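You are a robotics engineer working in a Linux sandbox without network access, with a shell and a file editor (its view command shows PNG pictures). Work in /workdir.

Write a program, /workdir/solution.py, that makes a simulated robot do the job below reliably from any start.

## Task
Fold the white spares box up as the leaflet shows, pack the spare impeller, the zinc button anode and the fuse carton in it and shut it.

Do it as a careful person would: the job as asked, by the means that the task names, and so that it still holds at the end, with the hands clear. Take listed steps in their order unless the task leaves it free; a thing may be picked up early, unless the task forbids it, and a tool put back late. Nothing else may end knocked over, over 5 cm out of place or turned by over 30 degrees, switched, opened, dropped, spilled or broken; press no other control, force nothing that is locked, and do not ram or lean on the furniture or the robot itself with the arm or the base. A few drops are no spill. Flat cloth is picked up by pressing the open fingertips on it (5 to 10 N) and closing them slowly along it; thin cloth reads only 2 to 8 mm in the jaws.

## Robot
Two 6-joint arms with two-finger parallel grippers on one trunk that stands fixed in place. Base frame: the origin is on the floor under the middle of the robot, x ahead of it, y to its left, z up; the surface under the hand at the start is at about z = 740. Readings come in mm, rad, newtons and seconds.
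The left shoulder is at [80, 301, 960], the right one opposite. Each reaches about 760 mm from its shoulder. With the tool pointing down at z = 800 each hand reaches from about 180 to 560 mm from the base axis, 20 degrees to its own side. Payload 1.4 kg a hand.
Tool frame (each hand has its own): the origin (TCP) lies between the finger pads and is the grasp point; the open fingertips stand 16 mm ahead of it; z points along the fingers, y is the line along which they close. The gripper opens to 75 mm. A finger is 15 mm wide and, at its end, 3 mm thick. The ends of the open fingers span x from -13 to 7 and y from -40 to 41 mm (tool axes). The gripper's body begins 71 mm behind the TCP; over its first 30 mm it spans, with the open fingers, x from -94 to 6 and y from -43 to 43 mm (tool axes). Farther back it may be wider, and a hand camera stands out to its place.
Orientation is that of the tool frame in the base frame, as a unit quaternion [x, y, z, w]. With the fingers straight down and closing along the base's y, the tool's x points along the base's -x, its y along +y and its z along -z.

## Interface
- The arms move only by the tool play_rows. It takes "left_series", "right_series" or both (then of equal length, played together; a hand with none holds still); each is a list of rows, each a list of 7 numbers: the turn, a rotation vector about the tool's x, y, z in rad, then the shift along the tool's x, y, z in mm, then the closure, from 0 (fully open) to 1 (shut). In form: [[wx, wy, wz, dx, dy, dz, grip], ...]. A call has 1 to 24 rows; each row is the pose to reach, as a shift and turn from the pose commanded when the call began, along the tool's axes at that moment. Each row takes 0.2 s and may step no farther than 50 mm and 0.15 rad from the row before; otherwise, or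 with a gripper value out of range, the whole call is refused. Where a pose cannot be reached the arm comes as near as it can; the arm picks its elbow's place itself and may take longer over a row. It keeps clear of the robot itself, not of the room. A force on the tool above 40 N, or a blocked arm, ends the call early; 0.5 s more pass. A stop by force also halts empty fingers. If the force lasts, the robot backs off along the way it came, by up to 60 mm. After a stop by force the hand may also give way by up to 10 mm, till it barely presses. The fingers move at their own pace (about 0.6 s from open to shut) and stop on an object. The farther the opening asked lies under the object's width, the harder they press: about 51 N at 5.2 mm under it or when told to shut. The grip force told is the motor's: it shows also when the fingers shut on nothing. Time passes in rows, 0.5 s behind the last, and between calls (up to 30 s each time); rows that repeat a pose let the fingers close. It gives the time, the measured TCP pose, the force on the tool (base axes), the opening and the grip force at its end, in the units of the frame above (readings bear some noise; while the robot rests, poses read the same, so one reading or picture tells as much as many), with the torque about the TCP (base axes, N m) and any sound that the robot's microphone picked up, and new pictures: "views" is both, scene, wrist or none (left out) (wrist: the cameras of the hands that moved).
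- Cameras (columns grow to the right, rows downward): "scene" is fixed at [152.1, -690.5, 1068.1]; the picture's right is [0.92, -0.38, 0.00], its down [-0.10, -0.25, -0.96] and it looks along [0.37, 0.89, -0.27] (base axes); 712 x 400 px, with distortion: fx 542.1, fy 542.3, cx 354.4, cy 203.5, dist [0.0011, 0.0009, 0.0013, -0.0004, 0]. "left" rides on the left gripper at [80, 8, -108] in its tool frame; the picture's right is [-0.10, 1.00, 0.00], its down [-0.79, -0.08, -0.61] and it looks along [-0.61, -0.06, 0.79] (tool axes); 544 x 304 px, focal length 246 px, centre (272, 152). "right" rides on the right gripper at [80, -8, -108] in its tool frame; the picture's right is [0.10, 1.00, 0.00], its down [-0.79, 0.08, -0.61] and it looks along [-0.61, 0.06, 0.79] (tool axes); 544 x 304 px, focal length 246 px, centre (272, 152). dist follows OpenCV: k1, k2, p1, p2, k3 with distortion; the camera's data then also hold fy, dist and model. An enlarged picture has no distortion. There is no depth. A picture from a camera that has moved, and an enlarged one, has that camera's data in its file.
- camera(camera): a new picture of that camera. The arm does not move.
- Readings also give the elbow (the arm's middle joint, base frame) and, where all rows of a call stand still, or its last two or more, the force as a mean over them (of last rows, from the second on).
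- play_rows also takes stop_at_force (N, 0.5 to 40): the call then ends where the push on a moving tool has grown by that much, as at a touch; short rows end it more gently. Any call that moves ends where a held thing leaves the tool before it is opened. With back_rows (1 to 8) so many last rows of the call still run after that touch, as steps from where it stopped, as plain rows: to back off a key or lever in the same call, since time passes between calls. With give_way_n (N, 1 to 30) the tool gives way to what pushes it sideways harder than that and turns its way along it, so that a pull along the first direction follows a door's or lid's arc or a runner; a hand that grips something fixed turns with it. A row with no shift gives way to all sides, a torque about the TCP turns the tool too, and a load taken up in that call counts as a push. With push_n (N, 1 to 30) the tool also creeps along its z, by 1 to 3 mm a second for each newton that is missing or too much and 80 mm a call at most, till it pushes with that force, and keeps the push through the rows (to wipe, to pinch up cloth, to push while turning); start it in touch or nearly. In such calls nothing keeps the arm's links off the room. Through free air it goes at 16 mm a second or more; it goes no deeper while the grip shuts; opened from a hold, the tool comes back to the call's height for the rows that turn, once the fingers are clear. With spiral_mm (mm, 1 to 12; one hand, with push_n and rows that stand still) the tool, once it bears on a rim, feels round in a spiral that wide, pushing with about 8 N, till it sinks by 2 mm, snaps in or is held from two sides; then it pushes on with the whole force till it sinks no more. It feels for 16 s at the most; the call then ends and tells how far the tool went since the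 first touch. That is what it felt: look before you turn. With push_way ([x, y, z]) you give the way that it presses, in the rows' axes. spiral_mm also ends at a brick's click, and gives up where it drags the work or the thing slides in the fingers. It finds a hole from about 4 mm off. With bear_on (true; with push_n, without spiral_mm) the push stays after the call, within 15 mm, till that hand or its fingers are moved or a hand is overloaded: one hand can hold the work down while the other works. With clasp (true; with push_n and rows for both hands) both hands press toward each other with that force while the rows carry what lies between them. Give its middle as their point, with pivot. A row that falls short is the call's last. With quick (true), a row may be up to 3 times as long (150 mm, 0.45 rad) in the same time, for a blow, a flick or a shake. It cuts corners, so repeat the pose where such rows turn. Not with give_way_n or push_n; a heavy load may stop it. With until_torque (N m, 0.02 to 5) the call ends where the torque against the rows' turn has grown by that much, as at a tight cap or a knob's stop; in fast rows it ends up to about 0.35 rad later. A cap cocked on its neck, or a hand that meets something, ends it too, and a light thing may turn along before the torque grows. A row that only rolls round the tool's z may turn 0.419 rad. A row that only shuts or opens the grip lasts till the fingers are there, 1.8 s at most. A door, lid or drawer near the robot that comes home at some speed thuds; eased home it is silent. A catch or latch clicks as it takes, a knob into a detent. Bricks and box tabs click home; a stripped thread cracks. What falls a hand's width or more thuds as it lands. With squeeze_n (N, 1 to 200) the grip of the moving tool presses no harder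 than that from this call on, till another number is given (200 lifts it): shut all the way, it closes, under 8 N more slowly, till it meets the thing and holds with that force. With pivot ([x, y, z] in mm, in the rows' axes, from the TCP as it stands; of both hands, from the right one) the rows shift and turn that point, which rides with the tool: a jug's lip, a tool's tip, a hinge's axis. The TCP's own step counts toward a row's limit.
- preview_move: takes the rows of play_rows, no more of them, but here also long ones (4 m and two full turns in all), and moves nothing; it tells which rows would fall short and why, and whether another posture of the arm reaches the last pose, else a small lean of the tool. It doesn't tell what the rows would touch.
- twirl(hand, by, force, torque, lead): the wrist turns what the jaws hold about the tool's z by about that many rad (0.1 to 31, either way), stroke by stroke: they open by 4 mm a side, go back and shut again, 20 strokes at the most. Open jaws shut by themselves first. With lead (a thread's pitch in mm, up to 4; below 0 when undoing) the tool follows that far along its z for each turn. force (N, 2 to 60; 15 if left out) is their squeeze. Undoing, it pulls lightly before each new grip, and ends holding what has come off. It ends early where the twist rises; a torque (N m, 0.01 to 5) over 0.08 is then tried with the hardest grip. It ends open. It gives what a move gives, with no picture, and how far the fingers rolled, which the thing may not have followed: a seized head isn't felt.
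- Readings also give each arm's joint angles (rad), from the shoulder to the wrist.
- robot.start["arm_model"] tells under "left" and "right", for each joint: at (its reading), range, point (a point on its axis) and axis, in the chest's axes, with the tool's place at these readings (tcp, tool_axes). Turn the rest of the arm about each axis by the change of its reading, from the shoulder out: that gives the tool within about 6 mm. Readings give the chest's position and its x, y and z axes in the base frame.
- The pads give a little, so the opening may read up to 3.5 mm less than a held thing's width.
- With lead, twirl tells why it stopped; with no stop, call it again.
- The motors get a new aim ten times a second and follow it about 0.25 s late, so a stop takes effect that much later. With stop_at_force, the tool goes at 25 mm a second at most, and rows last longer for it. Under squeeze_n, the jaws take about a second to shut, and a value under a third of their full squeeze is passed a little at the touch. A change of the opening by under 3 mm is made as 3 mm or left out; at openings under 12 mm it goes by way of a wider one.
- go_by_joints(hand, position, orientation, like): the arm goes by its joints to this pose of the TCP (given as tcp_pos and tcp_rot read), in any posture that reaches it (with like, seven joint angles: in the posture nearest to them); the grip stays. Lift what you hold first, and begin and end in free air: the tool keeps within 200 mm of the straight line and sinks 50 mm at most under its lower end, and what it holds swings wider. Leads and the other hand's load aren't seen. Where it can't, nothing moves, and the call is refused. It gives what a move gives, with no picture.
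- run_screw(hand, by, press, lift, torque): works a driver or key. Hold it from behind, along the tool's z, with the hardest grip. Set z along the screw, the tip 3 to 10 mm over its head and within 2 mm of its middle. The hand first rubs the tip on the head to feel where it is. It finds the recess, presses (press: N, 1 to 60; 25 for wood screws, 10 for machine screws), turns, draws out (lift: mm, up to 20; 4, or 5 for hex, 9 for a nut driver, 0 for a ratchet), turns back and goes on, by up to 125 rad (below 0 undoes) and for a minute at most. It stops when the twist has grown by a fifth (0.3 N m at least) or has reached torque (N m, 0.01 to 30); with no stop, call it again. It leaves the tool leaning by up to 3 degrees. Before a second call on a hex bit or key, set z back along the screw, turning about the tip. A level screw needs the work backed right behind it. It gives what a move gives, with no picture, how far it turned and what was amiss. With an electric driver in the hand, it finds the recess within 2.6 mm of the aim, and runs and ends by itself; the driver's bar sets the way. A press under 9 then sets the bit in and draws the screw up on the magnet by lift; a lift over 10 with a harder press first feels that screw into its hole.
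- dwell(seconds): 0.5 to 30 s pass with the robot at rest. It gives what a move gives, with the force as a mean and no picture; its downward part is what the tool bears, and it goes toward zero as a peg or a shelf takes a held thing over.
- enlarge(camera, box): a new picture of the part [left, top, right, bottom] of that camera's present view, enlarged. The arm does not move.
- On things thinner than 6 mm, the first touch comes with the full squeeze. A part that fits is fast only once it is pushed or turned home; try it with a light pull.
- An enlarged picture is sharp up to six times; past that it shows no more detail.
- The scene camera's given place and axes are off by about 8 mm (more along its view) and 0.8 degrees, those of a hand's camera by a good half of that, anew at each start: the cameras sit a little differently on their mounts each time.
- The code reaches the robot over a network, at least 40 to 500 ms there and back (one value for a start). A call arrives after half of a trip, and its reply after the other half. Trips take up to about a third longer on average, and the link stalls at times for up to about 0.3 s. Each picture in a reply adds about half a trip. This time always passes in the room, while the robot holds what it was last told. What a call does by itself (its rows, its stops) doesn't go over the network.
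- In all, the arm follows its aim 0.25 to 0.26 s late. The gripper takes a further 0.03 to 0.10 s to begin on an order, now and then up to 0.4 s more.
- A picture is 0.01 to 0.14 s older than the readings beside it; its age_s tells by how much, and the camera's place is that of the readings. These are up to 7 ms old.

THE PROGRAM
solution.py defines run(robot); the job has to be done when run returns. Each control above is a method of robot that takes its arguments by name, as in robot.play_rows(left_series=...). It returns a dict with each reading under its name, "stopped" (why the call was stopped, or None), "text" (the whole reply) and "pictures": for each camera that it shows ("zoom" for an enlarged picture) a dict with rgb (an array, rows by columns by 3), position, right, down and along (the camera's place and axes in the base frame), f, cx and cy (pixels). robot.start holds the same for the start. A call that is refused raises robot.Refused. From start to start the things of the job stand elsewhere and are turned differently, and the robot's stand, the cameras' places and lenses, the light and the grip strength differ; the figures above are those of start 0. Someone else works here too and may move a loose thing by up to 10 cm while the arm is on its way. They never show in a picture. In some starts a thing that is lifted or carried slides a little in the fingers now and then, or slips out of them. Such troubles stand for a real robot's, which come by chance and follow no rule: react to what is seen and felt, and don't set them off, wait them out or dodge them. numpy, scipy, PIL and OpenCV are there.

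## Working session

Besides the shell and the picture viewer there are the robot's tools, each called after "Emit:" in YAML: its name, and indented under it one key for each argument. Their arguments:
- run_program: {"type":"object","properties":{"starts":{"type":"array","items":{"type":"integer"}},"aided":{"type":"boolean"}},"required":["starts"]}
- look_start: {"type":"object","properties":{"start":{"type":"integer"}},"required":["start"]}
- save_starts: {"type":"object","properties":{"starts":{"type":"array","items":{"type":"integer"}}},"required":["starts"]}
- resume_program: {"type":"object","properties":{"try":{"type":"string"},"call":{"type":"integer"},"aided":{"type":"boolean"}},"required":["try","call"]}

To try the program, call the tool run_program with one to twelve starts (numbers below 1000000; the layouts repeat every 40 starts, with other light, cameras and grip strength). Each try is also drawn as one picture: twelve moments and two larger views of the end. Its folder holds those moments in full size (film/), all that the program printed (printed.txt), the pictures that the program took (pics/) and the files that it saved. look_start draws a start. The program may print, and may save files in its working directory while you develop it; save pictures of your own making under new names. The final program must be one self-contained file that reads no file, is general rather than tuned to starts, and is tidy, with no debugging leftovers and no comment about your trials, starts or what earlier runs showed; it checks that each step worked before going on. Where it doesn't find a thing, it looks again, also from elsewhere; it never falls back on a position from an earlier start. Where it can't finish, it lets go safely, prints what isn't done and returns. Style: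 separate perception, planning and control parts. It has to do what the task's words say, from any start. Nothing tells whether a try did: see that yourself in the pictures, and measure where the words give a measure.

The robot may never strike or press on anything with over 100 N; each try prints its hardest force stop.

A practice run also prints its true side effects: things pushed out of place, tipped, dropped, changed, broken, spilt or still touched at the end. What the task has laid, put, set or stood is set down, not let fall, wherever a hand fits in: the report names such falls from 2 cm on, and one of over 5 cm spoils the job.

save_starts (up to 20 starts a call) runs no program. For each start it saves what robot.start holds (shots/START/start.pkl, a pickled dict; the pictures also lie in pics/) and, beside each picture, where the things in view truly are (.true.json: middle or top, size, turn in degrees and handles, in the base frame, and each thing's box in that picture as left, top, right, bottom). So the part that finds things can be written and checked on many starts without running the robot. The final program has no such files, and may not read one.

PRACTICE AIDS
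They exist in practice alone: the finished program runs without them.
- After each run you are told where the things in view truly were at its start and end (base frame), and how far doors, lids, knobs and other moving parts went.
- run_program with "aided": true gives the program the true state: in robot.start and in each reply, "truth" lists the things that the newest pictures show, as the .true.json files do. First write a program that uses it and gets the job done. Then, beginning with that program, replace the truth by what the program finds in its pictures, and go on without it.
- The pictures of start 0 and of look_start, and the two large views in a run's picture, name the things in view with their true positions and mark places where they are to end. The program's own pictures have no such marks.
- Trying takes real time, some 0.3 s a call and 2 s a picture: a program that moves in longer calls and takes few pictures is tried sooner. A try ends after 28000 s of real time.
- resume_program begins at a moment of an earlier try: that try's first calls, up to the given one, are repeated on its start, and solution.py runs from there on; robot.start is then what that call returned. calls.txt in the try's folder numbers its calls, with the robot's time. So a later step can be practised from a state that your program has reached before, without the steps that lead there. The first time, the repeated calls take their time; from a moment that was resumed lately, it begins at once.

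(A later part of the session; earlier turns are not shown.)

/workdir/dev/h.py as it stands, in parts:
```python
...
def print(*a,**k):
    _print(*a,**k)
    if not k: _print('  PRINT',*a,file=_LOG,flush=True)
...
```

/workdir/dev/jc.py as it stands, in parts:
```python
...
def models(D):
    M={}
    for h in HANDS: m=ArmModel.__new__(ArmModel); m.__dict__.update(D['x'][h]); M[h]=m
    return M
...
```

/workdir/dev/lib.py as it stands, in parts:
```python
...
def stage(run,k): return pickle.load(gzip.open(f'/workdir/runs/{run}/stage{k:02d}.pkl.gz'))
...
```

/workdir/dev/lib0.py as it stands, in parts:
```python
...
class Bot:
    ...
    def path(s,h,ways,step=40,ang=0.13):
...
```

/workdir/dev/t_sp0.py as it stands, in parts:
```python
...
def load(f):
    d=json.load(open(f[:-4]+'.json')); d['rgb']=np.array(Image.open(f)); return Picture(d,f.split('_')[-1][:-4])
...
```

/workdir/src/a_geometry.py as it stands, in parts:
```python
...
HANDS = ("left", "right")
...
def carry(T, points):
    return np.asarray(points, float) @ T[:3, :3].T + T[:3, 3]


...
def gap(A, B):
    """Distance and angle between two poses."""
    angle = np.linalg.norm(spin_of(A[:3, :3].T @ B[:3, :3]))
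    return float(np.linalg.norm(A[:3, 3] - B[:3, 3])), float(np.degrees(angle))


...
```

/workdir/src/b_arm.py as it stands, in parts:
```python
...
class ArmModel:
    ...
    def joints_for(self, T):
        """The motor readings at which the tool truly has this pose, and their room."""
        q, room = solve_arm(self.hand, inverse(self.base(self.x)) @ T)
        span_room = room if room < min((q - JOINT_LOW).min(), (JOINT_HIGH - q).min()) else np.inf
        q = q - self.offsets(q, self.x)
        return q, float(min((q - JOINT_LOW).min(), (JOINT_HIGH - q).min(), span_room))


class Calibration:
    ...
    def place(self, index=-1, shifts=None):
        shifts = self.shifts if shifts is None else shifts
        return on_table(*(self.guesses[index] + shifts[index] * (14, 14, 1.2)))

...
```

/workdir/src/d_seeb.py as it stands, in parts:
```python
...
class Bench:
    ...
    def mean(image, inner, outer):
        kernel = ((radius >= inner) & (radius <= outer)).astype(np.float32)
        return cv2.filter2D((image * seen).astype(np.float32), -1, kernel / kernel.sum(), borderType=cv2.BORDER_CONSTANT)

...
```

```bash
cd /workdir; awk '/^STAGE 10/{p=1} p' runs/090_start199/log.txt | cut -c1-190 | head -44; grep -n "^def roll_over" -A62 src/e_planb.py | cut -d- -f2- | cut -c1-200
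```

```text
STAGE 10 raise the front wall call 298 clock 785 15:47:25
  script hold_floor 299-305 w0.0
   hold reads [-0.6 -0.9 19.8] -> [-0.6 -0.9 19.8] push [  0.   0. -22.]
  look 307 l1 (405,17,168.8) mis 0.68 d0.9 f=0 [2s] err(1.1,2.0,-0.2) f:0/0
  script raise_front 307-318 w40.0
  look 320 l1 (406,17,168.6) mis 0.73 d0.9 f=40 [2s] err(-0.1,2.3,-0.4) f:40/38
  saved 10 320
STAGE 11 lock the inner wall call 320 clock 835 15:47:56
  script roll_over 320-327 w27.6
   TEXT 328 stopped in row 3 (left hand): the held thing left the tool; the commanded pose is now the measured one
  script squeeze_wall 327-331 w8.3
  script squeeze_wall 331-333 w8.3
  script rub_wall_down 333-334 w15.1
  PRINT A try failed, as the left jaws read 15.1 mm where they should hold card
  look 348 l3 (405,19,168.2) mis 0.88 d0.9 f=52 top=66 in=52 [18s] err(0.9,-0.2,-0.4) f:52/52 top:66/54 in:52/62
  script hold_floor 348-355 w0.0
   hold reads [ 0.7 -1.4 21.6] -> [ 0.7 -1.4 21.6] push [  0.   0. -22.]
  look 357 l1 (406,18,168.5) mis 0.68 d0.9 f=53 [2s] err(-0.1,0.6,-0.0) f:53/52 top:65/54 in:51/62
  script roll_over 357-364 w45.8
  script squeeze_wall 364-366 w43.9
  script squeeze_wall 366-368 w42.4
  script squeeze_wall 368-370 w41.1
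  script squeeze_wall 370-372 w40.3
  script squeeze_wall 372-374 w38.7
  script rub_wall_down 374-375 w40.3
  PRINT A try failed, as the left jaws read 40.3 mm where they should hold card
  look 392 l4 (406,19,168.1) mis 0.58 d1.1 f=49 top=44 in=57 [25s] err(0.3,-0.7,-0.2) f:49/52 top:44/16 in:57/81
  script hold_floor 392-398 w0.0
   hold reads [-1.5 -0.9 22.5] -> [-1.5 -0.9 22.5] push [  0.   0. -22.]
  look 400 l1 (407,17,168.6) mis 0.61 d0.9 f=50 [2s] err(-0.8,1.9,0.3) f:50/52 top:42/16 in:56/81
  script roll_over 400-406 w48.6
  script squeeze_wall 406-408 w48.4
  script squeeze_wall 408-410 w48.4
  script squeeze_wall 410-412 w48.4
  script squeeze_wall 412-414 w48.4
  script squeeze_wall 414-416 w48.4
  script rub_wall_down 416-417 w48.9
  PRINT A try failed, as the left jaws read 48.9 mm where they should hold card
  look 435 l4 (407,20,168.1) mis 0.57 d1.0 f=49 top=37 in=63 [25s] err(-0.0,-0.6,-0.2) f:49/52 top:37/15 in:63/81
  script hold_floor 435-441 w0.0
   hold reads [-0.3 -1.  26.1] -> [-0.3 -1.  26.1] push [  0.   0. -22.]
  look 443 l1 (406,19,168.4) mis 0.63 d0.9 f=50 [2s] err(0.3,-0.0,0.0) f:50/52 top:36/15 in:62/81
  script roll_over 443-452 w49.4
  script squeeze_wall 452-454 w49.1
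185:def roll_over(box):
    """Stand the front wall up, and with the inner finger roll the wall top and the inner wall over, into the box."""
    def behind(angle, width=OPENING, lean=45, down=0.0):
        return Aim(on_arc(box, 1, 46, angle, lean, width), -down * Z - 2 * box.v, closure(width))

    script, begin = Script(box.front_hand, {"front": 89.0, "top": 96.0, "inner": 62.0}), box.angles["front"]
    parts = [((55, 115, 97, 20, 2, 2.5), (42, 102, 86, 15, 4, 2), (34, 94, 73, 10, 5.5, 1), (31, 88, 63, 5, 6), (31, 86, 55, 5, 7)),
             ((31, 84, 48, 5, 8), (33, 82, 40, 5, 8), (37, 80, 32, 5, 6)), ((40, 79, 22, 3, 4), (42, 79, 10, 0, 1), (50, 79, 10))]
    if box.angles["top"] + box.angles["inner"] < 45:
        rise = [on_arc(box, 1, r, k, 25, 60, False) for r, k in ((150, begin + 4), (130, begin - 11), (100, begin - 5), (100, 55), (102, 75))]
        script.reach(rise[0], closure(60))
        script.move(rise[1:] + [astride(box, 72, 132, 102, 25, 0, 2)], 10, squeeze=40)
    else:
        script.reach(behind(max(begin - 12, 6)).T, OPEN, 45)
        script.move([behind(k) for k in np.linspace(begin, 87, 5)], 8, squeeze=40)
        script.move([behind(87, *k) for k in ((62, 45, 1), (55, 35, 3), (52, 25, 5), (51, 15, 6)) for _ in range(2)], 5)
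        del parts[0]
    for part in parts:
        script.move([astride(box, *k) for k in part for _ in range(2)], 5)
    return script


def straddle_wall(box):
    script = Script(box.front_hand)
    script.reach(astride(box, 40, 86, 10).T, closure(46), 65)
    return script


def squeeze_wall(box):
    """Squeeze the double wall at its foot, so that the inner wall's tabs come over their slots."""
    script, T = Script(box.front_hand, {"front": 90.0, "top": 76.0, "inner": 104.0}), astride(box, 66, 78, 9).T
    script.move([Aim(T, grip=closure(26))] * 3 + [Aim(T, -2 * Z)] * 2 + [Aim(T, grip=SHUT)] * 6, squeeze=200, hold=4)
    return script


def rub_wall_down(box, force):
    """Lightly shut fingers slide down the double wall and draw the tabs into their slots."""
    script, (high, middle, low) = Script(box.front_hand), (astride(box, 66, 78, z).T for z in (18, 11, 7))
    script.move([Aim(middle, grip=closure(26))] * 4 + [high] * 2 + [Aim(high, grip=SHUT)] * 8, squeeze=12, reads=DOUBLE_WALL)
    script.move([Aim(middle, -force / 2 * Z)] + [Aim(low, -force * Z)] * 4 + [middle], 4)
    return script


def leave_wall(box):
    script, T = Script(box.front_hand), astride(box, 66, 78, 11).T
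    script.move([Aim(T, grip=closure(26))] * 4 + [shifted(T, 65 * Z)], 12)
    return script


def press_wall_top(box):
    script = Script(box.front_hand, {"front": 90.0, "top": 90.0, "inner": 89.0})
    T = placed(box.tilt(box.v), TIP, box.spot(0, 70, 57))
    script.reach(shifted(T, 10 * Z), SHUT)
    script.move([Aim(T, -f * Z) for f in (3, 8, 14, 20, 26) for _ in range(2)], 5, hold=3)
    script.move([T, shifted(T, 40 * Z)], 10)
    return script


def front_grip(box, tipped=0.0):
    """The pose that has the front wall between the pads, with the tray tipped forward by so much."""
    T = placed(box.tilt(-box.u), TIP, box.spot(0, 73.2, 22))
    return about(box.spot(0, 78, 0), turn(np.cross(Z, box.v), tipped)) @ T
```

```bash
cd /workdir; grep -n "DOUBLE_WALL *=\|DOUBLE_WALL,.*=" src/*.py | cut -c1-200; grep -n "^def on_arc" -A22 src/e_planb.py | cut -d- -f2- | cut -c1-200; for d in runs/090_* runs/086_*; do awk -v d=${d: -3} '/^STAGE 11/{p=1} /^STAGE 12/{p=0} p&&/script (roll|sque|rub|press_wall)/{s=s" "substr($2,1,2) substr($4,2)} p&&/click/{s=s" CLICK"} END{if(s)print d,substr(s,1,110)}' $d/log.txt; done
```

```text
src/e_planb.py:11:ONE_PLY, DOUBLE_WALL = (1.0, 9.0), (5.5, 15.0)  # what the jaws read on them
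152:def on_arc(box, end, radius, angle, lean, width=40.0, outer=True):
    """The pose with the outer or inner fingertip on an arc about the front (1) or back (-1) wall's crease."""
    rot = box.tilt(-box.u, 0, lean * end)
    tip = (0, (width / 2 if outer else -width / 2 - 3) * np.sign(rot[:, 1] @ box.v) * end, 16)
    return placed(rot, tip, box.spot(0, end * (HALF_Y + radius * cosd(angle)), radius * sind(angle)))


def raise_front(box, force=4.0):
    """Lifted once by a pad's friction, the flat front end stays a little off the table; slip that finger under it and crease the wall."""
    def pad(radius, angle, lean, inward=0.0, down=0.0):
        return Aim(on_arc(box, 1, radius, angle, lean), -inward * box.v - down * Z)

    length = WALL + WALL_TOP + INNER
    script, start = Script(box.front_hand, {"front": 38.0}), pad(length + 9, 0, 8).T
    lift = [pad(length + beyond, 0, 8, *push) for beyond, *push in ((9, 0, 2), (0, 1, 2), (-2, force, 2))]
    lift += [pad(length - 3, k, 8, force) for k in (0, 2.5, 5, 7.5, 7.5)]
    script.reach(shifted(start, 10 * Z), closure(40))
    script.move([shifted(start, 3 * Z)] + lift, 5)
    script.move([pad(length - 3, 7.5, 8, 1), pad(length + 4, 4, 8), pad(length + 9, 4, 8)], 5)
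    script.move(lift, 5)
    script.move([pad(length - 3, 7.5, lean, 6) for lean in (15, 22, 29, 29, 36, 36)] + [pad(100, 11, 38, 3.5)], 5)
    script.move([pad(*k) for k in ((96, 25, 36, 3), (96, 35, 28, 2.5), (96, 45, 22, 2), (95, 55, 20, 2), (92, 65, 20, 2), (92, 86, 20, 2))], 6)
    script.move([pad(95, k, 20) for k in (75, 60, 45)] + [shifted(pad(95, 42, 20).T, 50 * Z)], 10)
161  ro29.6 sq8.4 sq8.4 ru10.3 CLICK ru9.1 pr0.0
163  ro26.3 sq8.5 sq8.3 ru11.3 CLICK ru9.0 pr0.0
172  ro28.1 sq8.4 sq8.4 CLICK ru9.1 pr0.0
178  ro27.4 sq8.5 sq8.4 CLICK ru9.1 pr0.0
180  ro27.8 sq8.4 sq8.4 CLICK ru9.0 pr0.0
183  ro27.6 sq8.4 sq8.4 CLICK ru9.2 pr0.0
194  ro27.7 sq8.6 sq8.2 CLICK ru9.2 pr0.0
198  ro27.2 sq8.8 sq8.4 CLICK ru9.2 pr0.0
199  ro27.6 sq8.3 sq8.3 ru15.1 ro45.8 sq43.9 sq42.4 sq41.1 sq40.3 sq38.7 ru40.3 ro48.6 sq48.4 sq48.4 sq48.4 sq48.4
143  ro28.6 sq15.0 sq8.4 sq8.4 sq8.4 sq8.4 CLICK ru9.2 pr0.0
144  ro28.0 sq8.4 sq8.4 CLICK ru9.0 pr0.0
145  ro29.2 sq8.6 sq8.2 CLICK ru9.4 pr0.0
146  ro28.8 sq8.4 sq8.4 CLICK ru9.1 pr0.0
147  ro29.2 sq8.3 sq8.3 CLICK ru9.4 pr0.0
150  ro27.7 sq8.6 sq8.5 CLICK ru9.2 pr0.0
151  ro28.6 sq8.4 sq8.4 CLICK ru9.0 pr0.0
152  ro28.5 sq8.6 sq8.2 CLICK ru9.4 pr0.0
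153  ro28.8 sq8.7 sq8.4 CLICK ru9.0 pr0.0
155  ro29.1 sq16.5 sq8.4 sq8.4 CLICK ru9.2 pr0.0
157  ro27.8 sq8.4 sq8.4 CLICK ru9.1 pr0.0
```

```bash
cd /workdir; cat > dev/sv.py <<'E'
"""python3 dev/sv.py RUN STAGE C0 C1 : hand states in box axes (u,v,z)"""
import sys; sys.path.insert(0,'/workdir/dev')
from lib import *
run,k,c0,c1=sys.argv[1],int(sys.argv[2]),int(sys.argv[3]),int(sys.argv[4])
j=stage(run,k)[0]; M=np.array([j.u,j.v,Z]); o=j.place[:3,3]
for c,d,hs in pickle.load(open(f'runs/{run}/sent.pkl','rb')):
    if c0<=c<=c1:
        for h in hs:
            at,goal,f,w,push,F=d[h]; tip=carry(at,np.array([0,0,16.])); print(c,h[0],'tip',(M@(tip-o)).round(1),'lag',(M@(at-goal)[:3,3]).round(1),'felt',(M@f).round(0),'w',round(w,1),'push',(M@push).round(0))
E
python3 dev/sv.py 090_start199 10 323 335; echo; grep -A3 "^STAGE 11" runs/090_start198/log.txt | cut -c1-100; c=$(grep "^STAGE 11" runs/090_start198/log.txt | awk '{print $8}'); python3 dev/sv.py 090_start198 10 $((c+3)) $((c+15))
```

```text
323 l tip [ -0.5 211.1  91.6] lag [-0.3 -2.3  0.5] felt [ 0. -1. -2.] w 60.1 push [0. 0. 0.]
324 l tip [ 0.2 95.6 90.2] lag [ 0.5 -3.5  0.9] felt [ 1. -2.  1.] w 59.8 push [ 0. -2.  0.]
325 l tip [-0.6 58.1 42.8] lag [-0.4 -0.5 -9.8] felt [-0.  0. -5.] w 54.1 push [ 0.  0. -7.]
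326 l tip [-0.4 58.7 26.5] lag [-0.2  0.1 -3.7] felt [ 0.  0. -6.] w 44.2 push [ 0.  0. -6.]
327 l tip [ 0.5 65.9 19.1] lag [0.6 1.2 9.1] felt [ 1. -0. -4.] w 27.6 push [0. 0. 0.]
328 l tip [ 0.1 68.2 19.5] lag [ 0.2 -3.7 10.5] felt [ 1.  0. -4.] w 25.0 push [0. 0. 0.]
329 r tip [ -5.6 -58.6   1.5] lag [-4.8 -8.2 -5. ] felt [ -0.   1. -21.] w 0.0 push [  0.   0. -22.]
330 l tip [-0.  73.8 17.3] lag [0.2 1.8 8.3] felt [ 0. -0. -5.] w 8.3 push [0. 0. 0.]
332 l tip [-0.2 73.9  6.6] lag [-0.   1.7 -2.4] felt [-0.  0. -1.] w 8.3 push [0. 0. 0.]
334 l tip [ 1.5 71.6 16.9] lag [ 1.7 -0.5 -1.1] felt [0. 0. 2.] w 15.1 push [0. 0. 0.]
335 l tip [ 0.5 72.8 59.5] lag [-0.6  1.  -2.4] felt [0. 0. 2.] w 36.9 push [0. 0. 0.]

STAGE 11 lock the inner wall call 271 clock 748 15:46:57
  script roll_over 271-279 w27.2
   TEXT 280 stopped in row 2 (left hand): the held thing left the tool; the commanded pose is now th
  script squeeze_wall 279-283 w8.8
274 l tip [  0.2 221.9 115.3] lag [ 0.3 -0.4 -0.2] felt [0. 0. 0.] w 60.0 push [0. 0. 0.]
275 l tip [ -0.9 208.5  91.5] lag [-0.9 -3.3 -1.4] felt [ 0.  0. -0.] w 60.0 push [0. 0. 0.]
276 l tip [-2.7 98.4 88.1] lag [-2.7 -0.8 -1.2] felt [ 0. -2.  1.] w 60.0 push [-0. -2.  0.]
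277 l tip [-2.3 60.  42.7] lag [-2.3  1.4 -9.9] felt [-0.  0. -4.] w 54.0 push [ 0.  0. -7.]
278 l tip [-1.8 59.9 22.7] lag [-1.8  1.4 -7.4] felt [-0.  1. -4.] w 43.2 push [ 0.  0. -6.]
279 l tip [-0.8 65.4 19.3] lag [-0.8  0.8  9.3] felt [ 0. -0. -3.] w 27.2 push [0. 0. 0.]
280 l tip [-1.8 67.5 18.8] lag [-1.9 -4.5  9.8] felt [ 1.  0. -3.] w 24.8 push [0. 0. 0.]
281 r tip [ -3.9 -58.1  -1.2] lag [-3.3 -7.  -7.6] felt [ -0.  -0. -19.] w 0.0 push [  0.   0. -22.]
282 l tip [-1.2 73.  16.9] lag [-1.2  1.2  7.9] felt [ 0.  0. -5.] w 8.8 push [0. 0. 0.]
284 l tip [-1.7 74.   3. ] lag [-1.7  1.9 -6. ] felt [-0.  0.  1.] w 8.4 push [0. 0. 0.]
286 l tip [ 2.4 73.4 18.1] lag [2.1 1.3 0.1] felt [-0. -0.  2.] w 9.2 push [0. 0. 0.]
```

```bash
cd /workdir; grep -n "^def astride" -A9 src/e_planb.py | cut -d- -f2- | cut -c1-200; sed -n 1,75p src/e_planb.py; awk '/^STAGE 2 /{p=1} /^STAGE 10/{p=0} p' runs/090_start163/log.txt | grep -v "hold reads\|saved\|hold_floor" | cut -c1-150 | head -50
```

```text
178:def astride(box, inner, outer, z, lean=0.0, down=0.0, inward=0.0):
    """The fingers astride the front wall, with their pads at these places along v."""
    rot = box.tilt(-box.u, 0, lean)
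    tip = (0, (inner - outer) / 2 * np.sign(rot[:, 1] @ box.v), 16)
    return Aim(placed(rot, tip, box.spot(0, inner, z)), -down * Z - inward * box.v, closure(outer - inner))


def roll_over(box):
    """Stand the front wall up, and with the inner finger roll the wall top and the inner wall over, into the box."""
    def behind(angle, width=OPENING, lean=45, down=0.0):


# ----- The strokes of each step ----------------------------------------------

SHUT, OPEN = 1.0, 0.0
NO_PUSH = np.zeros(3)
SIDEWAYS, ALL_WAYS = (1, 1, 0), (1, 1, 1)
KEEP = 0.6  # the part of its deepest fold that a crease keeps once it has been held
HOLD_TIME = 14.0
BENT_EAR = 18.0  # an ear that is bent more than this keeps its side from folding
ONE_PLY, DOUBLE_WALL = (1.0, 9.0), (5.5, 15.0)  # what the jaws read on them


def closure(width):
    return float(np.clip(1 - width / OPENING, 0, 1))


class Aim:
    """What a hand is to do: its true pose, the force its tip exerts, and its closure."""

    def __init__(self, T, push=NO_PUSH, grip=None):
        self.T, self.push, self.grip = T, np.asarray(push, float), grip


def as_aim(aim):
    return aim if isinstance(aim, Aim) else Aim(aim)


# ways: {hand: aims}; step: mm a row; free: a way through free air; reads: what the jaws must read afterwards;
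# hold: seconds to wait then; insist: push on along these axes till the hands have got there, and keep that up.
Stroke = collections.namedtuple("Stroke", "ways step free squeeze reads hold insist", defaults=(30.0, False, None, None, 0.0, None))


class Script:
    """The strokes of one step for a hand, and the angles at which they leave the creases if all goes well, or if not."""

    def __init__(self, hand, result=(), mishap=()):
        self.hand, self.result, self.mishap, self.strokes = hand, dict(result), dict(mishap), []

    def reach(self, T, grip, by=25.0):
        self.strokes.append(Stroke({self.hand: [Aim(backed(T, by), grip=grip)]}, free=True))
        if by:
            self.move([T], 15)

    def move(self, aims, step=30.0, helper=None, **options):
        ways = {hand: list(map(as_aim, way)) for hand, way in ((self.hand, aims), (opposite(self.hand), helper)) if way}
        self.strokes.append(Stroke(ways, step, **options))

    def pinch(self, T, squeeze, before=()):
        self.move([*before, Aim(T, grip=closure(13)), T, Aim(T, grip=SHUT), T, T, T], 12, squeeze=squeeze, reads=ONE_PLY)

    def poses(self):
        """Every (hand, pose, opening) that the script names."""
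        grips = dict.fromkeys(HANDS, SHUT)
        for stroke in self.strokes:
            for hand, aims in stroke.ways.items():
                for aim in aims:
                    grips[hand] = grips[hand] if aim.grip is None else aim.grip
                    yield hand, aim.T, OPENING * (1 - grips[hand])


def hold_floor(box, hand, v, lean, force):
    """Shut fingertips press the card down, so far from the middle toward the hand's own end."""
    own = 1 if hand == box.front_hand else -1
    T = placed(box.tilt(own * box.v, 0, lean * own), (6, 0, 16), box.spot(0, own * v, CARD))
    script = Script(hand)
    script.reach(shifted(T, 8 * Z), SHUT)
    script.move([T, Aim(T, -force * Z)], 5)
    return script


def raise_side(box, sign, force=4.0):
    """Lift the flat front ear by the friction of a pad on its edge, take hold of it and swing the side up."""
    side, ear = "side" + ends(sign), "front ear" + ends(sign)
    out, v, width, top = sign * box.place[:3, 0], box.v, 40.0, 140.0
STAGE 2 raise the sides call 130 clock 258 15:41:09
  look 138 r1 (405,1,6.4) mis 0.88 d0.8 s+=0 fE+=0 [3s] err(2.2,0.3,-0.1) s+:0/0 fE+:0/0
  script raise_side 138-153 w26.5
  look 155 r1 (408,2,9.2) mis 0.87 d0.9 s+=82 fE+=2 [2s] err(3.1,0.3,0.0) s+:82/82 fE+:2/3
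STAGE 3 raise the sides call 155 clock 334 15:41:55
  script raise_side 155-170 w26.5
  look 172 r1 (411,1,12.3) mis 0.89 d0.9 s-=82 fE-=-3 [2s] err(-2.4,-0.4,0.1) s-:82/81 fE-:-3/-4
STAGE 4 raise the sides call 172 clock 397 15:42:30
  look 181 r1 (413,2,12.8) mis 0.80 d1.0 s+=81 [2s] err(0.2,1.0,0.6) s+:81/82
  script press_side 181-189 w0.0
  look 193 r2 (415,2,12.1) mis 0.63 d0.7 s+=67 [6s] err(1.5,0.2,-0.2) s+:67/67
  PRINT A try failed, as the card does not stay folded
  look 199 l1 (412,1,12.0) mis 0.74 d1.0 s+=66 fE+=3 bE+=-0 [2s] err(-0.1,-0.8,-0.2) s+:66/67 fE+:3/3 bE+:-0/-1
  look 210 r2 (413,3,12.1) mis 0.63 d0.7 s+=66 [5s] err(0.9,1.1,-0.1) s+:66/67
   TEXT 218 stopped in row 1 (right hand): the held thing left the tool; the commanded pose is now the measured one
  script press_side 210-220 w0.0
  look 223 r1 (412,2,11.7) mis 1.23 d0.9 s+=96 [5s] err(0.0,0.2,-0.5) s+:96/96 fE+:-39/-42 bE+:-5/-42
STAGE 5 raise the sides call 223 clock 537 15:44:04
  script press_side 223-231 w0.0
  look 233 r1 (411,3,12.3) mis 1.48 d0.8 s-=90 [4s] err(-1.2,1.1,0.1) s+:109/95 fE+:-39/-42 bE+:-9/-42 s-:90/87
STAGE 6 fold the front ears in call 233 clock 575 15:44:29
  look 242 r1 (413,4,12.1) mis 1.19 d0.9 fE+=-43 [3s] err(1.2,1.7,-0.1) s+:103/95 fE+:-43/-42 bE+:-9/-42
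  script fold_ear 242-248 w0.0
  PRINT A try failed, as the right jaws read 0.0 mm where they should hold card
  look 265 l4 (411,2,12.8) mis 1.67 d0.4 fE+=-42 [24s] err(-1.6,1.7,0.6) s+:98/84 fE+:-42/-43 bE+:-9/-42
  look 273 r1 (413,2,12.8) mis 0.80 d0.9 fE+=-41 [2s] err(0.2,1.4,0.6) fE+:-41/-43 bE+:-9/-42
  script fold_ear 273-279 w0.0
  PRINT A try failed, as the right jaws read 0.0 mm where they should hold card
  look 288 l2 (415,1,12.7) mis 1.06 d0.6 fE+=-40 [8s] err(2.0,-0.3,0.5) fE+:-40/-44 bE+:-8/-42
  script drag 288-291 w0.0
  script drag 291-302 w0.0
  script drag 302-303 w0.0
  look 306 r1 (399,-1,7.8) mis 0.91 d0.8  [2s] err(-3.9,1.1,0.4) bE+:-22/-42
  look 316 r1 (402,1,8.2) mis 0.79 d0.9 fE+=-41 [2s] err(-0.4,2.1,0.8) fE+:-41/-43 bE+:-22/-42
  script fold_ear 316-325 w20.3
  look 332 r3 (403,-1,7.5) mis 1.36 d0.5 fE+=84 [21s] err(-0.4,0.4,0.1) s+:81/88 fE+:84/87 bE+:-27/-42
STAGE 7 fold the front ears in call 332 clock 863 15:47:55
  script fold_ear 332-340 w20.3
  look 342 r1 (402,-1,7.5) mis 0.81 d0.8 fE-=86 [2s] err(-0.9,0.4,0.1) bE+:-37/-42 fE-:86/87
STAGE 8 fold the back ears in call 342 clock 905 15:48:21
  look 353 l2 (404,-4,7.1) mis 0.99 d0.6 bE+=-40 [5s] err(0.6,-3.0,-0.3) bE+:-40/-42
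  script fold_ear 353-363 w20.5
  look 365 l1 (403,-3,7.4) mis 0.66 d0.8 bE+=87 [2s] err(-0.4,-0.9,0.1) bE+:87/87
STAGE 9 fold the back ears in call 365 clock 974 15:49:11
  script fold_ear 365-373 w20.3
  look 375 l1 (404,-1,8.1) mis 0.63 d0.8 bE-=87 [2s] err(1.0,0.1,0.8) bE-:87/87
```

```bash
cd /workdir; sed -n 75,150p src/e_planb.py; python3 dev/sv.py 090_start163 3 182 189; echo; python3 dev/sv.py 090_start163 3 212 220;  echo; python3 dev/sv.py 090_start163 4 225 231
```

```text
    out, v, width, top = sign * box.place[:3, 0], box.v, 40.0, 140.0
    inward = -20 if sign == box.far else 20
    first = box.tilt(-box.u, inward, 8)
    pad = (6 * np.sign(-first[2, 0]), width / 2 * np.sign(first[:, 1] @ v), 16)

    def at_edge(r, angle, lean):
        hinge = carry(box.place, (sign * 124, -EAR_HINGE, 0))
        return placed(box.tilt(-box.u, inward, lean), pad, hinge + r * (cosd(angle) * v + sind(angle) * Z))

    def held(angle, bend, torque=0.0, least=-13.0):
        prefer = unit(-Z + np.tan(np.radians(np.interp(angle, [0, 90], [20, 12]))) * out - 0.3 * v)
        normal = box.panel(ear, **{side: angle, ear: max(bend, least)})[:3, 2]
        z = unit(prefer - normal * (prefer @ normal))
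        point = carry(box.panel(ear, **{side: angle, ear: bend}), (sign * 128, -119, CARD / 2))
        arm = point - carry(box.place, (sign * HALF_X, 0, CARD / 2))
        arm -= v * (arm @ v)
        return Aim(placed(axes(z, box.far * np.cross(normal, z)), (0, 0, 6), point), torque * turn(sign * v, -10) @ np.cross(sign * v, arm) / (arm @ arm))

    script, start = Script(box.front_hand, {side: 77.0, ear: 0.0}, {ear: 35.0}), at_edge(EAR + 9, 0, 8)
    begin, bent = box.angles[side], box.angles[ear]
    if bent > BENT_EAR:
        T = held(begin, bent, least=50).T
        script.reach(backed(T, 35), closure(width))
        script.pinch(held(begin, 60).T, 20, [T])
    else:
        script.reach(shifted(start, 10 * Z), closure(width))
        script.move([shifted(start, 3 * Z), Aim(start, -2 * Z), Aim(at_edge(EAR, 0, 8), -2 * Z - v),
                     Aim(at_edge(EAR - 2, 0, 8), -2 * Z - force * v)], 5)
        script.move([Aim(at_edge(EAR - 3, k, 8 - k / 2), -force * (cosd(k) * v + sind(k) * Z)
                         + min(0.05 * k, 1) * (cosd(k) * Z - sind(k) * v)) for k in range(4, 33, 4)], 4)
        script.move([at_edge(EAR, 32, -8), at_edge(EAR + 14, 28, 0), at_edge(EAR + 14, 10, 25)], 8)
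        script.move([shifted(at_edge(r, 0, 30), 1.5 * Z) for r in (EAR + 12, EAR - 5)]
                    + [at_edge(r, k, 30) for r, k in ((52, 5), (50, 15), (47, 28), (43, 45), (40, 60))], 5)
        script.pinch(held(0, 60).T, 20)
    script.move([held(k, 60, np.interp(k, [0, 20, 50], [0, 260, 380])) for k in range(10, 81, 10) if k > min(begin, 75)], 8, reads=ONE_PLY)
    script.move([held(85, k, 130) for k in (45, 30, 15, 0, -5)], 8)
    script.move([held(k, np.interp(k, [110, 155], [-3, -25]), 180) for k in np.linspace(95, top, 5)], 8, reads=ONE_PLY, hold=HOLD_TIME)
    T = held(87, 0).T
    script.move([held(k, np.interp(k, [110, 155], [0, -25])) for k in (128, 115, 100)] + [T, Aim(T, grip=closure(26)), T, backed(T, 45)], 12)
    return script


def press_side(box, sign, top=153.0):
    """Bend a raised side far inward with a fingertip, so that it stays upright when let go."""
    side, out, rot = "side" + ends(sign), sign * box.place[:3, 0], box.tilt(box.v, 0, 25)

    def pressing(angle, torque=0.0, radius=42.0):
        beyond = (WALL if angle < 90 else radius) * cosd(angle) + 4.5 * sind(angle)
        point = box.spot(0, 40, CARD / 2 + radius * sind(angle) - CARD / 2 * cosd(angle)) + (HALF_X + beyond) * out
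        inward = cosd(max(angle, 90)) * Z - sind(max(angle, 90)) * out
        return Aim(placed(rot, (6, 0, 16), point), torque / radius * unit(inward - 0.2 * Z * (angle > 115)))

    script, begin = Script(box.front_hand, {side: 88.0, "front ear" + ends(sign): -12.0, "back ear" + ends(sign): -12.0}), box.angles[side]
    script.reach(shifted(pressing(begin).T, 14 * out), SHUT)
    script.move([pressing(k, np.interp(k, [begin, 130, 136, 148], [0, 190, 220, 380])) for k in np.linspace(begin, top, 11)], 8, hold=HOLD_TIME)
    script.move([pressing(k) for k in np.linspace(top - 8, 85, 5)] + [shifted(pressing(85).T, 10 * out + k * Z) for k in (0, 30)], 10)
    return script


def fold_ear(box, end, sign, width=34.0, top=146.0):
    """Take an ear of a standing side from above and roll it in."""
    side, ear, along = "side" + ends(sign), f"{end} ear{ends(sign)}", -1 if end == "front" else 1

    def held(angle):
        P = box.panel(ear, **{side: 89, ear: max(angle, 0 if sign == box.far else 25)})
        point = carry(box.panel(ear, **{side: 89, ear: angle}), (sign * 140, along * (EAR_HINGE + 43), CARD / 2))
        return placed(axes(-sign * P[:3, 0], P[:3, 1] * along * sign * box.far) @ turn(Y, -10 * (sign == box.far)), (0, 0, 6), point)

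    script, begin, rest = Script(box.front_hand if end == "front" else box.lid_hand, {ear: KEEP * top}), box.angles[ear], KEEP * top
    script.reach(backed(held(begin), 35), closure(width))
    script.pinch(held(max(begin, 30)), 25, [held(begin)])
    script.move([held(k) for k in np.linspace(max(begin, 30), top, 12)[1:]], 10, reads=ONE_PLY, hold=HOLD_TIME)
    T = held(rest)
    script.move([held(k) for k in np.linspace(top, rest, 6)[1:]] + [Aim(T, grip=closure(20)), T, backed(T, 40)], 10)
    return script

182 r tip [117.1  47.1  72.1] lag [3.5 0.7 6.7] felt [-1.  0. -0.] w 27.0 push [0. 0. 0.]
183 r tip [115.3  46.5  67. ] lag [ 1.8 -0.   1.6] felt [-1.  1.  1.] w 0.0 push [0. 0. 0.]
184 r tip [108.7  48.4  58.9] lag [-4.4  1.8 -6.5] felt [-2.  1.  5.] w 0.0 push [0. 0. 0.]
185 r tip [108.5  48.5  57.8] lag [-4.5  1.9 -7.6] felt [-1.  1.  5.] w 0.0 push [0. 0. 0.]
186 r tip [128.   45.7  49.3] lag [12.   9.6  5.9] felt [-4. -0.  4.] w 0.0 push [0. 0. 0.]
187 r tip [30.9 41.2  5.7] lag [-31.    7.2 -18.5] felt [-0. -1. -6.] w 0.2 push [-3.  0. -8.]
189 r tip [105.3  35.8  70.4] lag [-3.7  0.3 -3.2] felt [0. 0. 3.] w 0.0 push [0. 0. 0.]

212 r tip [105.8  51.4  44.8] lag [ -9.3   1.8 -15.2] felt [0. 0. 3.] w 24.1 push [0. 0. 0.]
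213 r tip [112.9  49.5  54.4] lag [-2.8  0.  -5.6] felt [-1.  0.  2.] w 2.7 push [0. 0. 0.]
214 r tip [107.3  49.3  54.3] lag [-8.1 -0.3 -5.7] felt [-0.  0.  2.] w 2.0 push [0. 0. 0.]
215 r tip [121.5  43.9  62.7] lag [ 3.5  5.  24.1] felt [-0. -1. -4.] w 2.5 push [0. 0. 0.]
216 r tip [54.3 46.8 31.2] lag [-8.1 13.   7.1] felt [ -1.  -4. -14.] w 3.8 push [-3. -0. -8.]
218 r tip [50.8 47.1 27.1] lag [-12.3  13.3   1.8] felt [-0. -3. -9.] w 0.0 push [-3. -0. -6.]
219 l tip [ -4.3 -55.1   3.7] lag [-5.6 -4.3 -2.9] felt [  0.  -0. -22.] w 0.0 push [  0.   0. -22.]
220 r tip [104.1  39.9  62.5] lag [ -5.5   4.3 -11.4] felt [-1.  1.  6.] w 0.0 push [0. 0. 0.]

225 r tip [-128.1   44.7   65.1] lag [-2.7 -0.6 -2.5] felt [ 0. -1. -1.] w 12.1 push [0. 0. 0.]
226 r tip [-125.3   44.1   66.9] lag [-0.  -1.1 -0.6] felt [ 0. -1. -2.] w 0.0 push [0. 0. 0.]
227 r tip [-125.3   44.1   66.9] lag [-0.  -1.1 -0.6] felt [ 0. -1. -2.] w 0.0 push [0. 0. 0.]
228 r tip [-123.5   35.1   47.4] lag [1.5 0.5 2.5] felt [ 0. -1. -4.] w 0.0 push [0. 0. 0.]
229 r tip [-59.5  36.1  32.2] lag [1.5 1.5 7.8] felt [  4.  -2. -13.] w 0.0 push [ 3.  0. -8.]
231 r tip [-112.3   35.6   82.3] lag [3.  1.1 6.6] felt [-0. -0. -1.] w 0.0 push [0. 0. 0.]
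```

```bash
cd /workdir; cat > dev/se.py <<'E'
"""settling statistics"""
import sys; sys.path.insert(0,'/workdir/dev')
from lib import *
for run in sorted(sum((glob.glob(f'runs/{a}*') for a in sys.argv[1:]),[])):
    S=pickle.load(open(run+'/sent.pkl','rb')); res={h:[] for h in HANDS}; i=0
    while i<len(S):
        c,d,hs=S[i]; h=hs[0]; k=i
        while k+1<len(S) and S[k+1][2]==[h] and np.allclose(S[k+1][1][h][1],d[h][1],atol=1e-3) and not S[k+1][1][h][4].any() and d[h][1][2,3]>775: k+=1
        if k>i: res[h].append([gap(S[m][1][h][0],S[m][1][h][1])[0] for m in (i,k)]+[k-i])
        i=k+1
    print(run[-3:],*[f"{h[0]} n{len(v)} first {np.mean(v,0)[0]:.1f}/{np.max(v,0)[0]:.0f} last {np.mean(v,0)[1]:.1f}/{np.max(v,0)[1]:.0f} k{np.mean(v,0)[2]:.1f} |" for h,v in res.items() if v])
E
python3 dev/se.py 090 086
```

```text
143 l n15 first 3.5/8 last 1.1/2 k2.5 | r n12 first 3.8/8 last 1.4/3 k3.0 |
144 l n18 first 4.0/10 last 1.1/3 k2.2 | r n18 first 4.0/9 last 1.1/2 k2.6 |
145 l n17 first 3.7/13 last 0.9/1 k2.2 | r n17 first 3.8/9 last 1.4/3 k2.6 |
146 l n17 first 3.7/7 last 1.0/2 k2.4 | r n17 first 4.1/8 last 1.1/3 k2.7 |
147 l n16 first 2.5/5 last 1.1/2 k2.0 | r n17 first 3.7/9 last 1.4/3 k2.8 |
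150 l n18 first 4.1/7 last 0.9/2 k2.3 | r n16 first 4.0/6 last 1.7/8 k2.6 |
151 l n18 first 4.1/8 last 1.2/3 k2.5 | r n18 first 5.7/11 last 1.4/4 k2.7 |
152 l n20 first 4.0/9 last 1.1/3 k2.7 | r n16 first 3.8/7 last 1.3/4 k2.7 |
153 l n16 first 3.2/7 last 1.0/2 k2.2 | r n12 first 4.2/7 last 1.1/3 k2.4 |
154
155 l n18 first 3.9/11 last 1.0/2 k2.6 | r n16 first 3.7/8 last 1.4/4 k2.4 |
157 l n17 first 3.7/7 last 1.5/4 k2.6 | r n18 first 4.5/9 last 1.2/3 k2.6 |
161 l n15 first 4.0/10 last 1.3/3 k2.3 | r n17 first 4.1/9 last 1.3/4 k2.3 |
163 l n22 first 5.5/15 last 1.6/9 k2.7 | r n20 first 5.5/16 last 4.0/14 k2.5 |
172 l n17 first 5.3/11 last 1.5/3 k2.9 | r n14 first 4.0/7 last 1.2/2 k2.6 |
178 l n16 first 3.6/8 last 1.0/3 k2.2 | r n15 first 3.7/6 last 1.4/5 k2.5 |
180 l n17 first 4.1/7 last 1.1/2 k2.4 | r n16 first 4.1/8 last 1.2/3 k2.4 |
182
183 l n19 first 6.5/21 last 2.3/16 k2.6 | r n16 first 5.3/12 last 1.3/4 k2.3 |
189
193
194 l n17 first 3.6/8 last 1.1/3 k2.3 | r n17 first 4.6/10 last 1.4/5 k2.6 |
198 l n16 first 4.5/9 last 1.1/2 k2.4 | r n17 first 5.4/12 last 2.0/6 k2.6 |
199 l n15 first 3.2/6 last 1.0/3 k2.0 | r n13 first 4.9/9 last 1.5/4 k2.7 |
```

```bash
cd /workdir; cat > /tmp/v.py <<'E'
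import sys; sys.path.insert(0,'/workdir/dev')
from lib import *
np.set_printoptions(precision=1)
run=sys.argv[1]; h=sys.argv[2]; j=stage(run,3)[0]; m=j.models[h]; prev=None
for c,d,hs in pickle.load(open(f'runs/{run}/sent.pkl','rb')):
    if h in hs and any(a<=c<=b for a,b in zip(map(int,sys.argv[3::2]),map(int,sys.argv[4::2]))):
        q,g=m.joints_for(d[h][0])[0],m.joints_for(d[h][1])[0]
        print(c,'goal',np.degrees(g).round(),'err',np.degrees(q-g),'mm %.1f'%gap(d[h][0],d[h][1])[0],'F',d[h][5])
E
python3 /tmp/v.py 090_start163 right 139 143 180 186 209 215 243 247; grep -n "^STIFFNESS\|^JOINT_LOW\|^JOINT_HIGH" src/*.py | cut -c1-200
```

```text
139 goal [19. 51. 75. 32.  5. 15.] err [-0.1 -0.6  0.7 -0.6 -0.2 -0.6] mm 2.5 F [2.3 0.9 0. ]
140 goal [19. 51. 75. 32.  5. 15.] err [ 0.  -0.6  0.6 -0.4 -0.4  0.2] mm 2.3 F [-0.8 -0.7 -1.4]
141 goal [19. 51. 75. 32.  5. 15.] err [ 0.  -0.4  0.1 -0.2 -0.4  0.2] mm 4.0 F [-1.3  0.6  0.7]
142 goal [19. 51. 75. 32.  5. 15.] err [-0.1  0.4 -0.9  0.7  0.1  0.1] mm 1.1 F [-0.6 -1.  -0.4]
143 goal [19. 55. 73. 30.  5. 16.] err [ 0.1  0.7 -0.5  0.6  0.1  0.1] mm 4.4 F [-4.2 -1.7 -0.1]
180 goal [ 24.  55.  54.  70.  18. -19.] err [-0.  -1.2  0.6 -0.9 -0.  -0.4] mm 6.8 F [-3.3 -1.5 -0.5]
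182 goal [ 27.  79.  13.  81.  26. -74.] err [-0.2 -1.5  1.6 -1.1  0.1 -0.5] mm 7.6 F [-0.4  0.1  0.4]
183 goal [ 27.  79.  13.  81.  26. -74.] err [-0.1 -1.4  2.5 -1.6  0.1 -0.1] mm 2.4 F [-0.9 -0.8  2. ]
184 goal [ 27.  79.  13.  81.  26. -74.] err [-0.1 -2.2  5.9 -2.4  0.1 -0. ] mm 8.0 F [ 2.6  1.3 -1.1]
185 goal [ 27.  79.  13.  81.  26. -74.] err [-0.1 -1.7  5.1 -2.   0.1 -0. ] mm 9.0 F [-2.1 -1.5  0.1]
186 goal [ 28.  81.  13.  78.  26. -73.] err [-0.6 -4.   6.8 -5.3 -2.3  0.3] mm 16.5 F [ 4.4 -0.1  3.7]
209 goal [  21.   50.   59.   70.   24. -113.] err [ 0.1  1.5 -1.1  1.6 -0.3  0. ] mm 9.3 F [-2.8 -0.9 -1.4]
211 goal [ 27.  79.  13.  80.  26. -74.] err [ 0.3 -1.1  5.1 -1.8 -0.2  0.5] mm 15.7 F [-0.2 -0.4  0.3]
212 goal [ 27.  79.  13.  80.  26. -74.] err [0.  1.  1.3 0.5 0.1 0.1] mm 17.9 F [0.4 0.1 1. ]
213 goal [ 27.  79.  13.  80.  26. -74.] err [ 0.  -0.5  2.4 -1.   0.1 -0.1] mm 6.3 F [1.  1.1 0. ]
214 goal [ 27.  79.  13.  80.  26. -74.] err [ 0.2 -0.8  2.8 -0.   0.3  0.2] mm 9.9 F [-0.3 -0.5  1.1]
215 goal [ 28.  82.  13.  77.  26. -72.] err [-0.5 -4.5  3.8 -0.9 -0.4  0.4] mm 24.8 F [-1.  -2.1  7.2]
243 goal [ 25.  76.  13.  89.  12. -77.] err [-0.  -3.1  4.9 -4.4 -0.5 -0. ] mm 10.8 F [ 0.9 -0.5 -1.3]
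244 goal [ 25.  76.  13.  89.  12. -77.] err [-0.  -2.3  6.8 -5.8 -0.2  0.1] mm 11.3 F [1.5 0.3 0.4]
245 goal [ 25.  76.  13.  89.  12. -77.] err [-0.  -2.3  6.9 -5.8 -0.2  0.1] mm 11.5 F [-0.3 -0.4 -0.2]
246 goal [ 25.  76.  13.  89.  12. -77.] err [ 0.1 -2.3  7.6 -6.1  0.1 -0.1] mm 13.7 F [-3.9 -2.6 -0.1]
247 goal [ 25.  78.  13.  86.  12. -76.] err [ 0.1 -1.6  5.2 -2.6  0.3 -0.1] mm 8.9 F [-2.5 -1.8  0.9]
src/b_arm.py:6:JOINT_LOW = np.array([-2.58, -1.535, 0.035, -1.535, -1.535, -2.059])
src/b_arm.py:7:JOINT_HIGH = np.array([2.58, 2.059, 3.054, 1.535, 1.535, 2.059])
src/b_arm.py:12:STIFFNESS = np.array([80.0, 80.0, 80.0, 10.0, 10.0, 10.0]) * 1000.0  # N mm / rad
```

```bash
cd /workdir; sed -n 1,112p src/b_arm.py; grep -n "felt(" src/*.py | cut -c1-120
```

```text
# =============================================================================
# Model of an arm
# =============================================================================

# Joints as used here: azimuth, shoulder, elbow, wrist pitch, wrist yaw, roll.
JOINT_LOW = np.array([-2.58, -1.535, 0.035, -1.535, -1.535, -2.059])
JOINT_HIGH = np.array([2.58, 2.059, 3.054, 1.535, 1.535, 2.059])
UPPER_ARM, FOREARM, FOREARM_BEND = 264.0, 252.24, 0.2402
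WRIST, HAND_LENGTH, HAND_OFFSET = 74.0, 166.3, 44.0
OPENING = 75.0
TIP = np.array([0.0, 0.0, 16.0])
STIFFNESS = np.array([80.0, 80.0, 80.0, 10.0, 10.0, 10.0]) * 1000.0  # N mm / rad


def arm_base(hand):
    return np.array([60.0, 300.0 * SIDE[hand], 960.0])


def joints_read(hand, reply):
    q, s = reply[hand + "_joint angles"], SIDE[hand]
    return np.array([-s * q[0], q[1], q[3], q[4], s * (q[5] - np.pi / 2), -s * q[6]])


def arm_chain(hand, q):
    """Shoulder, elbow, wrist pitch and wrist yaw points, and the tool's pose."""
    out = np.array([np.cos(q[0]), np.sin(q[0]), 0.0])
    left = np.array([-out[1], out[0], 0.0])
    fore, pitch = q[1] + q[2] - FOREARM_BEND, q[1] + q[2] + q[3] - np.pi / 2
    shoulder = arm_base(hand) + 20.0 * out
    elbow = shoulder + UPPER_ARM * (np.sin(q[1]) * out + np.cos(q[1]) * Z)
    wrist = elbow + FOREARM * (np.sin(fore) * out + np.cos(fore) * Z)
    ahead = np.cos(pitch) * out - np.sin(pitch) * Z
    under = -np.sin(pitch) * out - np.cos(pitch) * Z
    z = np.cos(q[4]) * ahead + np.sin(q[4]) * left
    beside = np.sin(q[4]) * ahead - np.cos(q[4]) * left
    x = np.cos(q[5]) * under - np.sin(q[5]) * beside
    y = -np.sin(q[5]) * under - np.cos(q[5]) * beside
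    knuckle = wrist + WRIST * ahead
    tool = pose(np.column_stack([x, y, z]), knuckle + HAND_LENGTH * z + HAND_OFFSET * x)
    return np.array([shoulder, elbow, wrist, knuckle]), tool


def forward(hand, q):
    return arm_chain(hand, q)[1]


def tip_jacobian(hand, q):
    """How far the fingertip moves for each joint's turn (mm / rad)."""
    tip = carry(forward(hand, q), TIP)
    return np.column_stack([(carry(forward(hand, q + 1e-5 * e), TIP) - tip) / 1e-5 for e in np.eye(6)])


def solve_arm(hand, T):
    """Joint angles for a tool pose, and the room left to the nearest limit (rad)."""
    x, z = T[:3, 0], T[:3, 2]
    w = T[:3, 3] - HAND_LENGTH * z - HAND_OFFSET * x - arm_base(hand)
    azimuth = np.arctan2(w[1], w[0])
    out = np.array([np.cos(azimuth), np.sin(azimuth), 0.0])
    left = np.array([-out[1], out[0], 0.0])
    yaw = np.arcsin(np.clip(z @ left, -1, 1))
    pitch = np.arctan2(-z[2], z @ out)
    r, h = np.hypot(w[0], w[1]) - 20.0 - WRIST * np.cos(pitch), w[2] + WRIST * np.sin(pitch)
    span = np.hypot(r, h)
    bend = np.arccos(np.clip((span**2 - UPPER_ARM**2 - FOREARM**2) / (2 * UPPER_ARM * FOREARM), -1, 1))
    shoulder = np.arctan2(r, h) - np.arctan2(FOREARM * np.sin(bend), UPPER_ARM + FOREARM * np.cos(bend))
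    elbow = bend + FOREARM_BEND
    under = -np.sin(pitch) * out - np.cos(pitch) * Z
    beside = np.sin(yaw) * (np.cos(pitch) * out - np.sin(pitch) * Z) - np.cos(yaw) * left
    q = np.array([azimuth, shoulder, elbow, pitch - shoulder - elbow + np.pi / 2, yaw, np.arctan2(-x @ beside, x @ under)])
    room = min((q - JOINT_LOW).min(), (JOINT_HIGH - q).min(), (UPPER_ARM + FOREARM - span) / 100.0)
    return q, float(room)


class ArmModel:
    """Where the tool and its camera truly are, given what the motors read."""

    # Joint zeros, base shift and turn, camera shift and turn, sag of three joints.
    SPREAD = np.r_[np.radians([0.3, 0.5, 0.5, 2.5, 2.5, 2.5]), 8, 4, 2.5, np.radians([0.4, 0.4, 0.5]),
                   [5.0] * 3, np.radians([0.4] * 3), np.radians([0.5] * 3)]

    def __init__(self, hand, start):
        self.hand = hand
        self.usual = np.zeros(len(self.SPREAD))
        self.usual[[1, 2, 9, 10, 18, 19, 20]] = np.radians([0.15, 0.35, 0.45 * SIDE[hand], -0.45, 0.3, 0.15, 0.95])
        self.x = self.usual.copy()
        self.lens = Picture(start["pictures"][hand], hand)
        self.mount = inverse(forward(hand, joints_read(hand, start))) @ self.lens.pose

    def offsets(self, q, x):
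        fore = np.sin(q[1] + q[2] - FOREARM_BEND)
        hand = np.sin(q[1] + q[2] + q[3]) * np.cos(q[4])
        return x[:6] + np.r_[0, x[18:21] * [np.sin(q[1]) + 0.7 * fore + 0.3 * hand - 1.3, fore + 0.4 * hand - 1, hand], 0, 0]

    def base(self, x):
        foot = arm_base(self.hand)
        return shifted(about(foot, spin(x[9:12])), x[6:9])

    def tool(self, q, x=None):
        x = self.x if x is None else x
        return self.base(x) @ forward(self.hand, q + self.offsets(q, x))

    def camera_mount(self, x=None):
        x = self.x if x is None else x
        return pose(spin(x[15:18]) @ self.mount[:3, :3], self.mount[:3, 3] + x[12:15])

    def joints_for(self, T):
        """The motor readings at which the tool truly has this pose, and their room."""
        q, room = solve_arm(self.hand, inverse(self.base(self.x)) @ T)
        span_room = room if room < min((q - JOINT_LOW).min(), (JOINT_HIGH - q).min()) else np.inf
        q = q - self.offsets(q, self.x)
        return q, float(min((q - JOINT_LOW).min(), (JOINT_HIGH - q).min(), span_room))

src/f_control.py:42:    def felt(self, hand):
```

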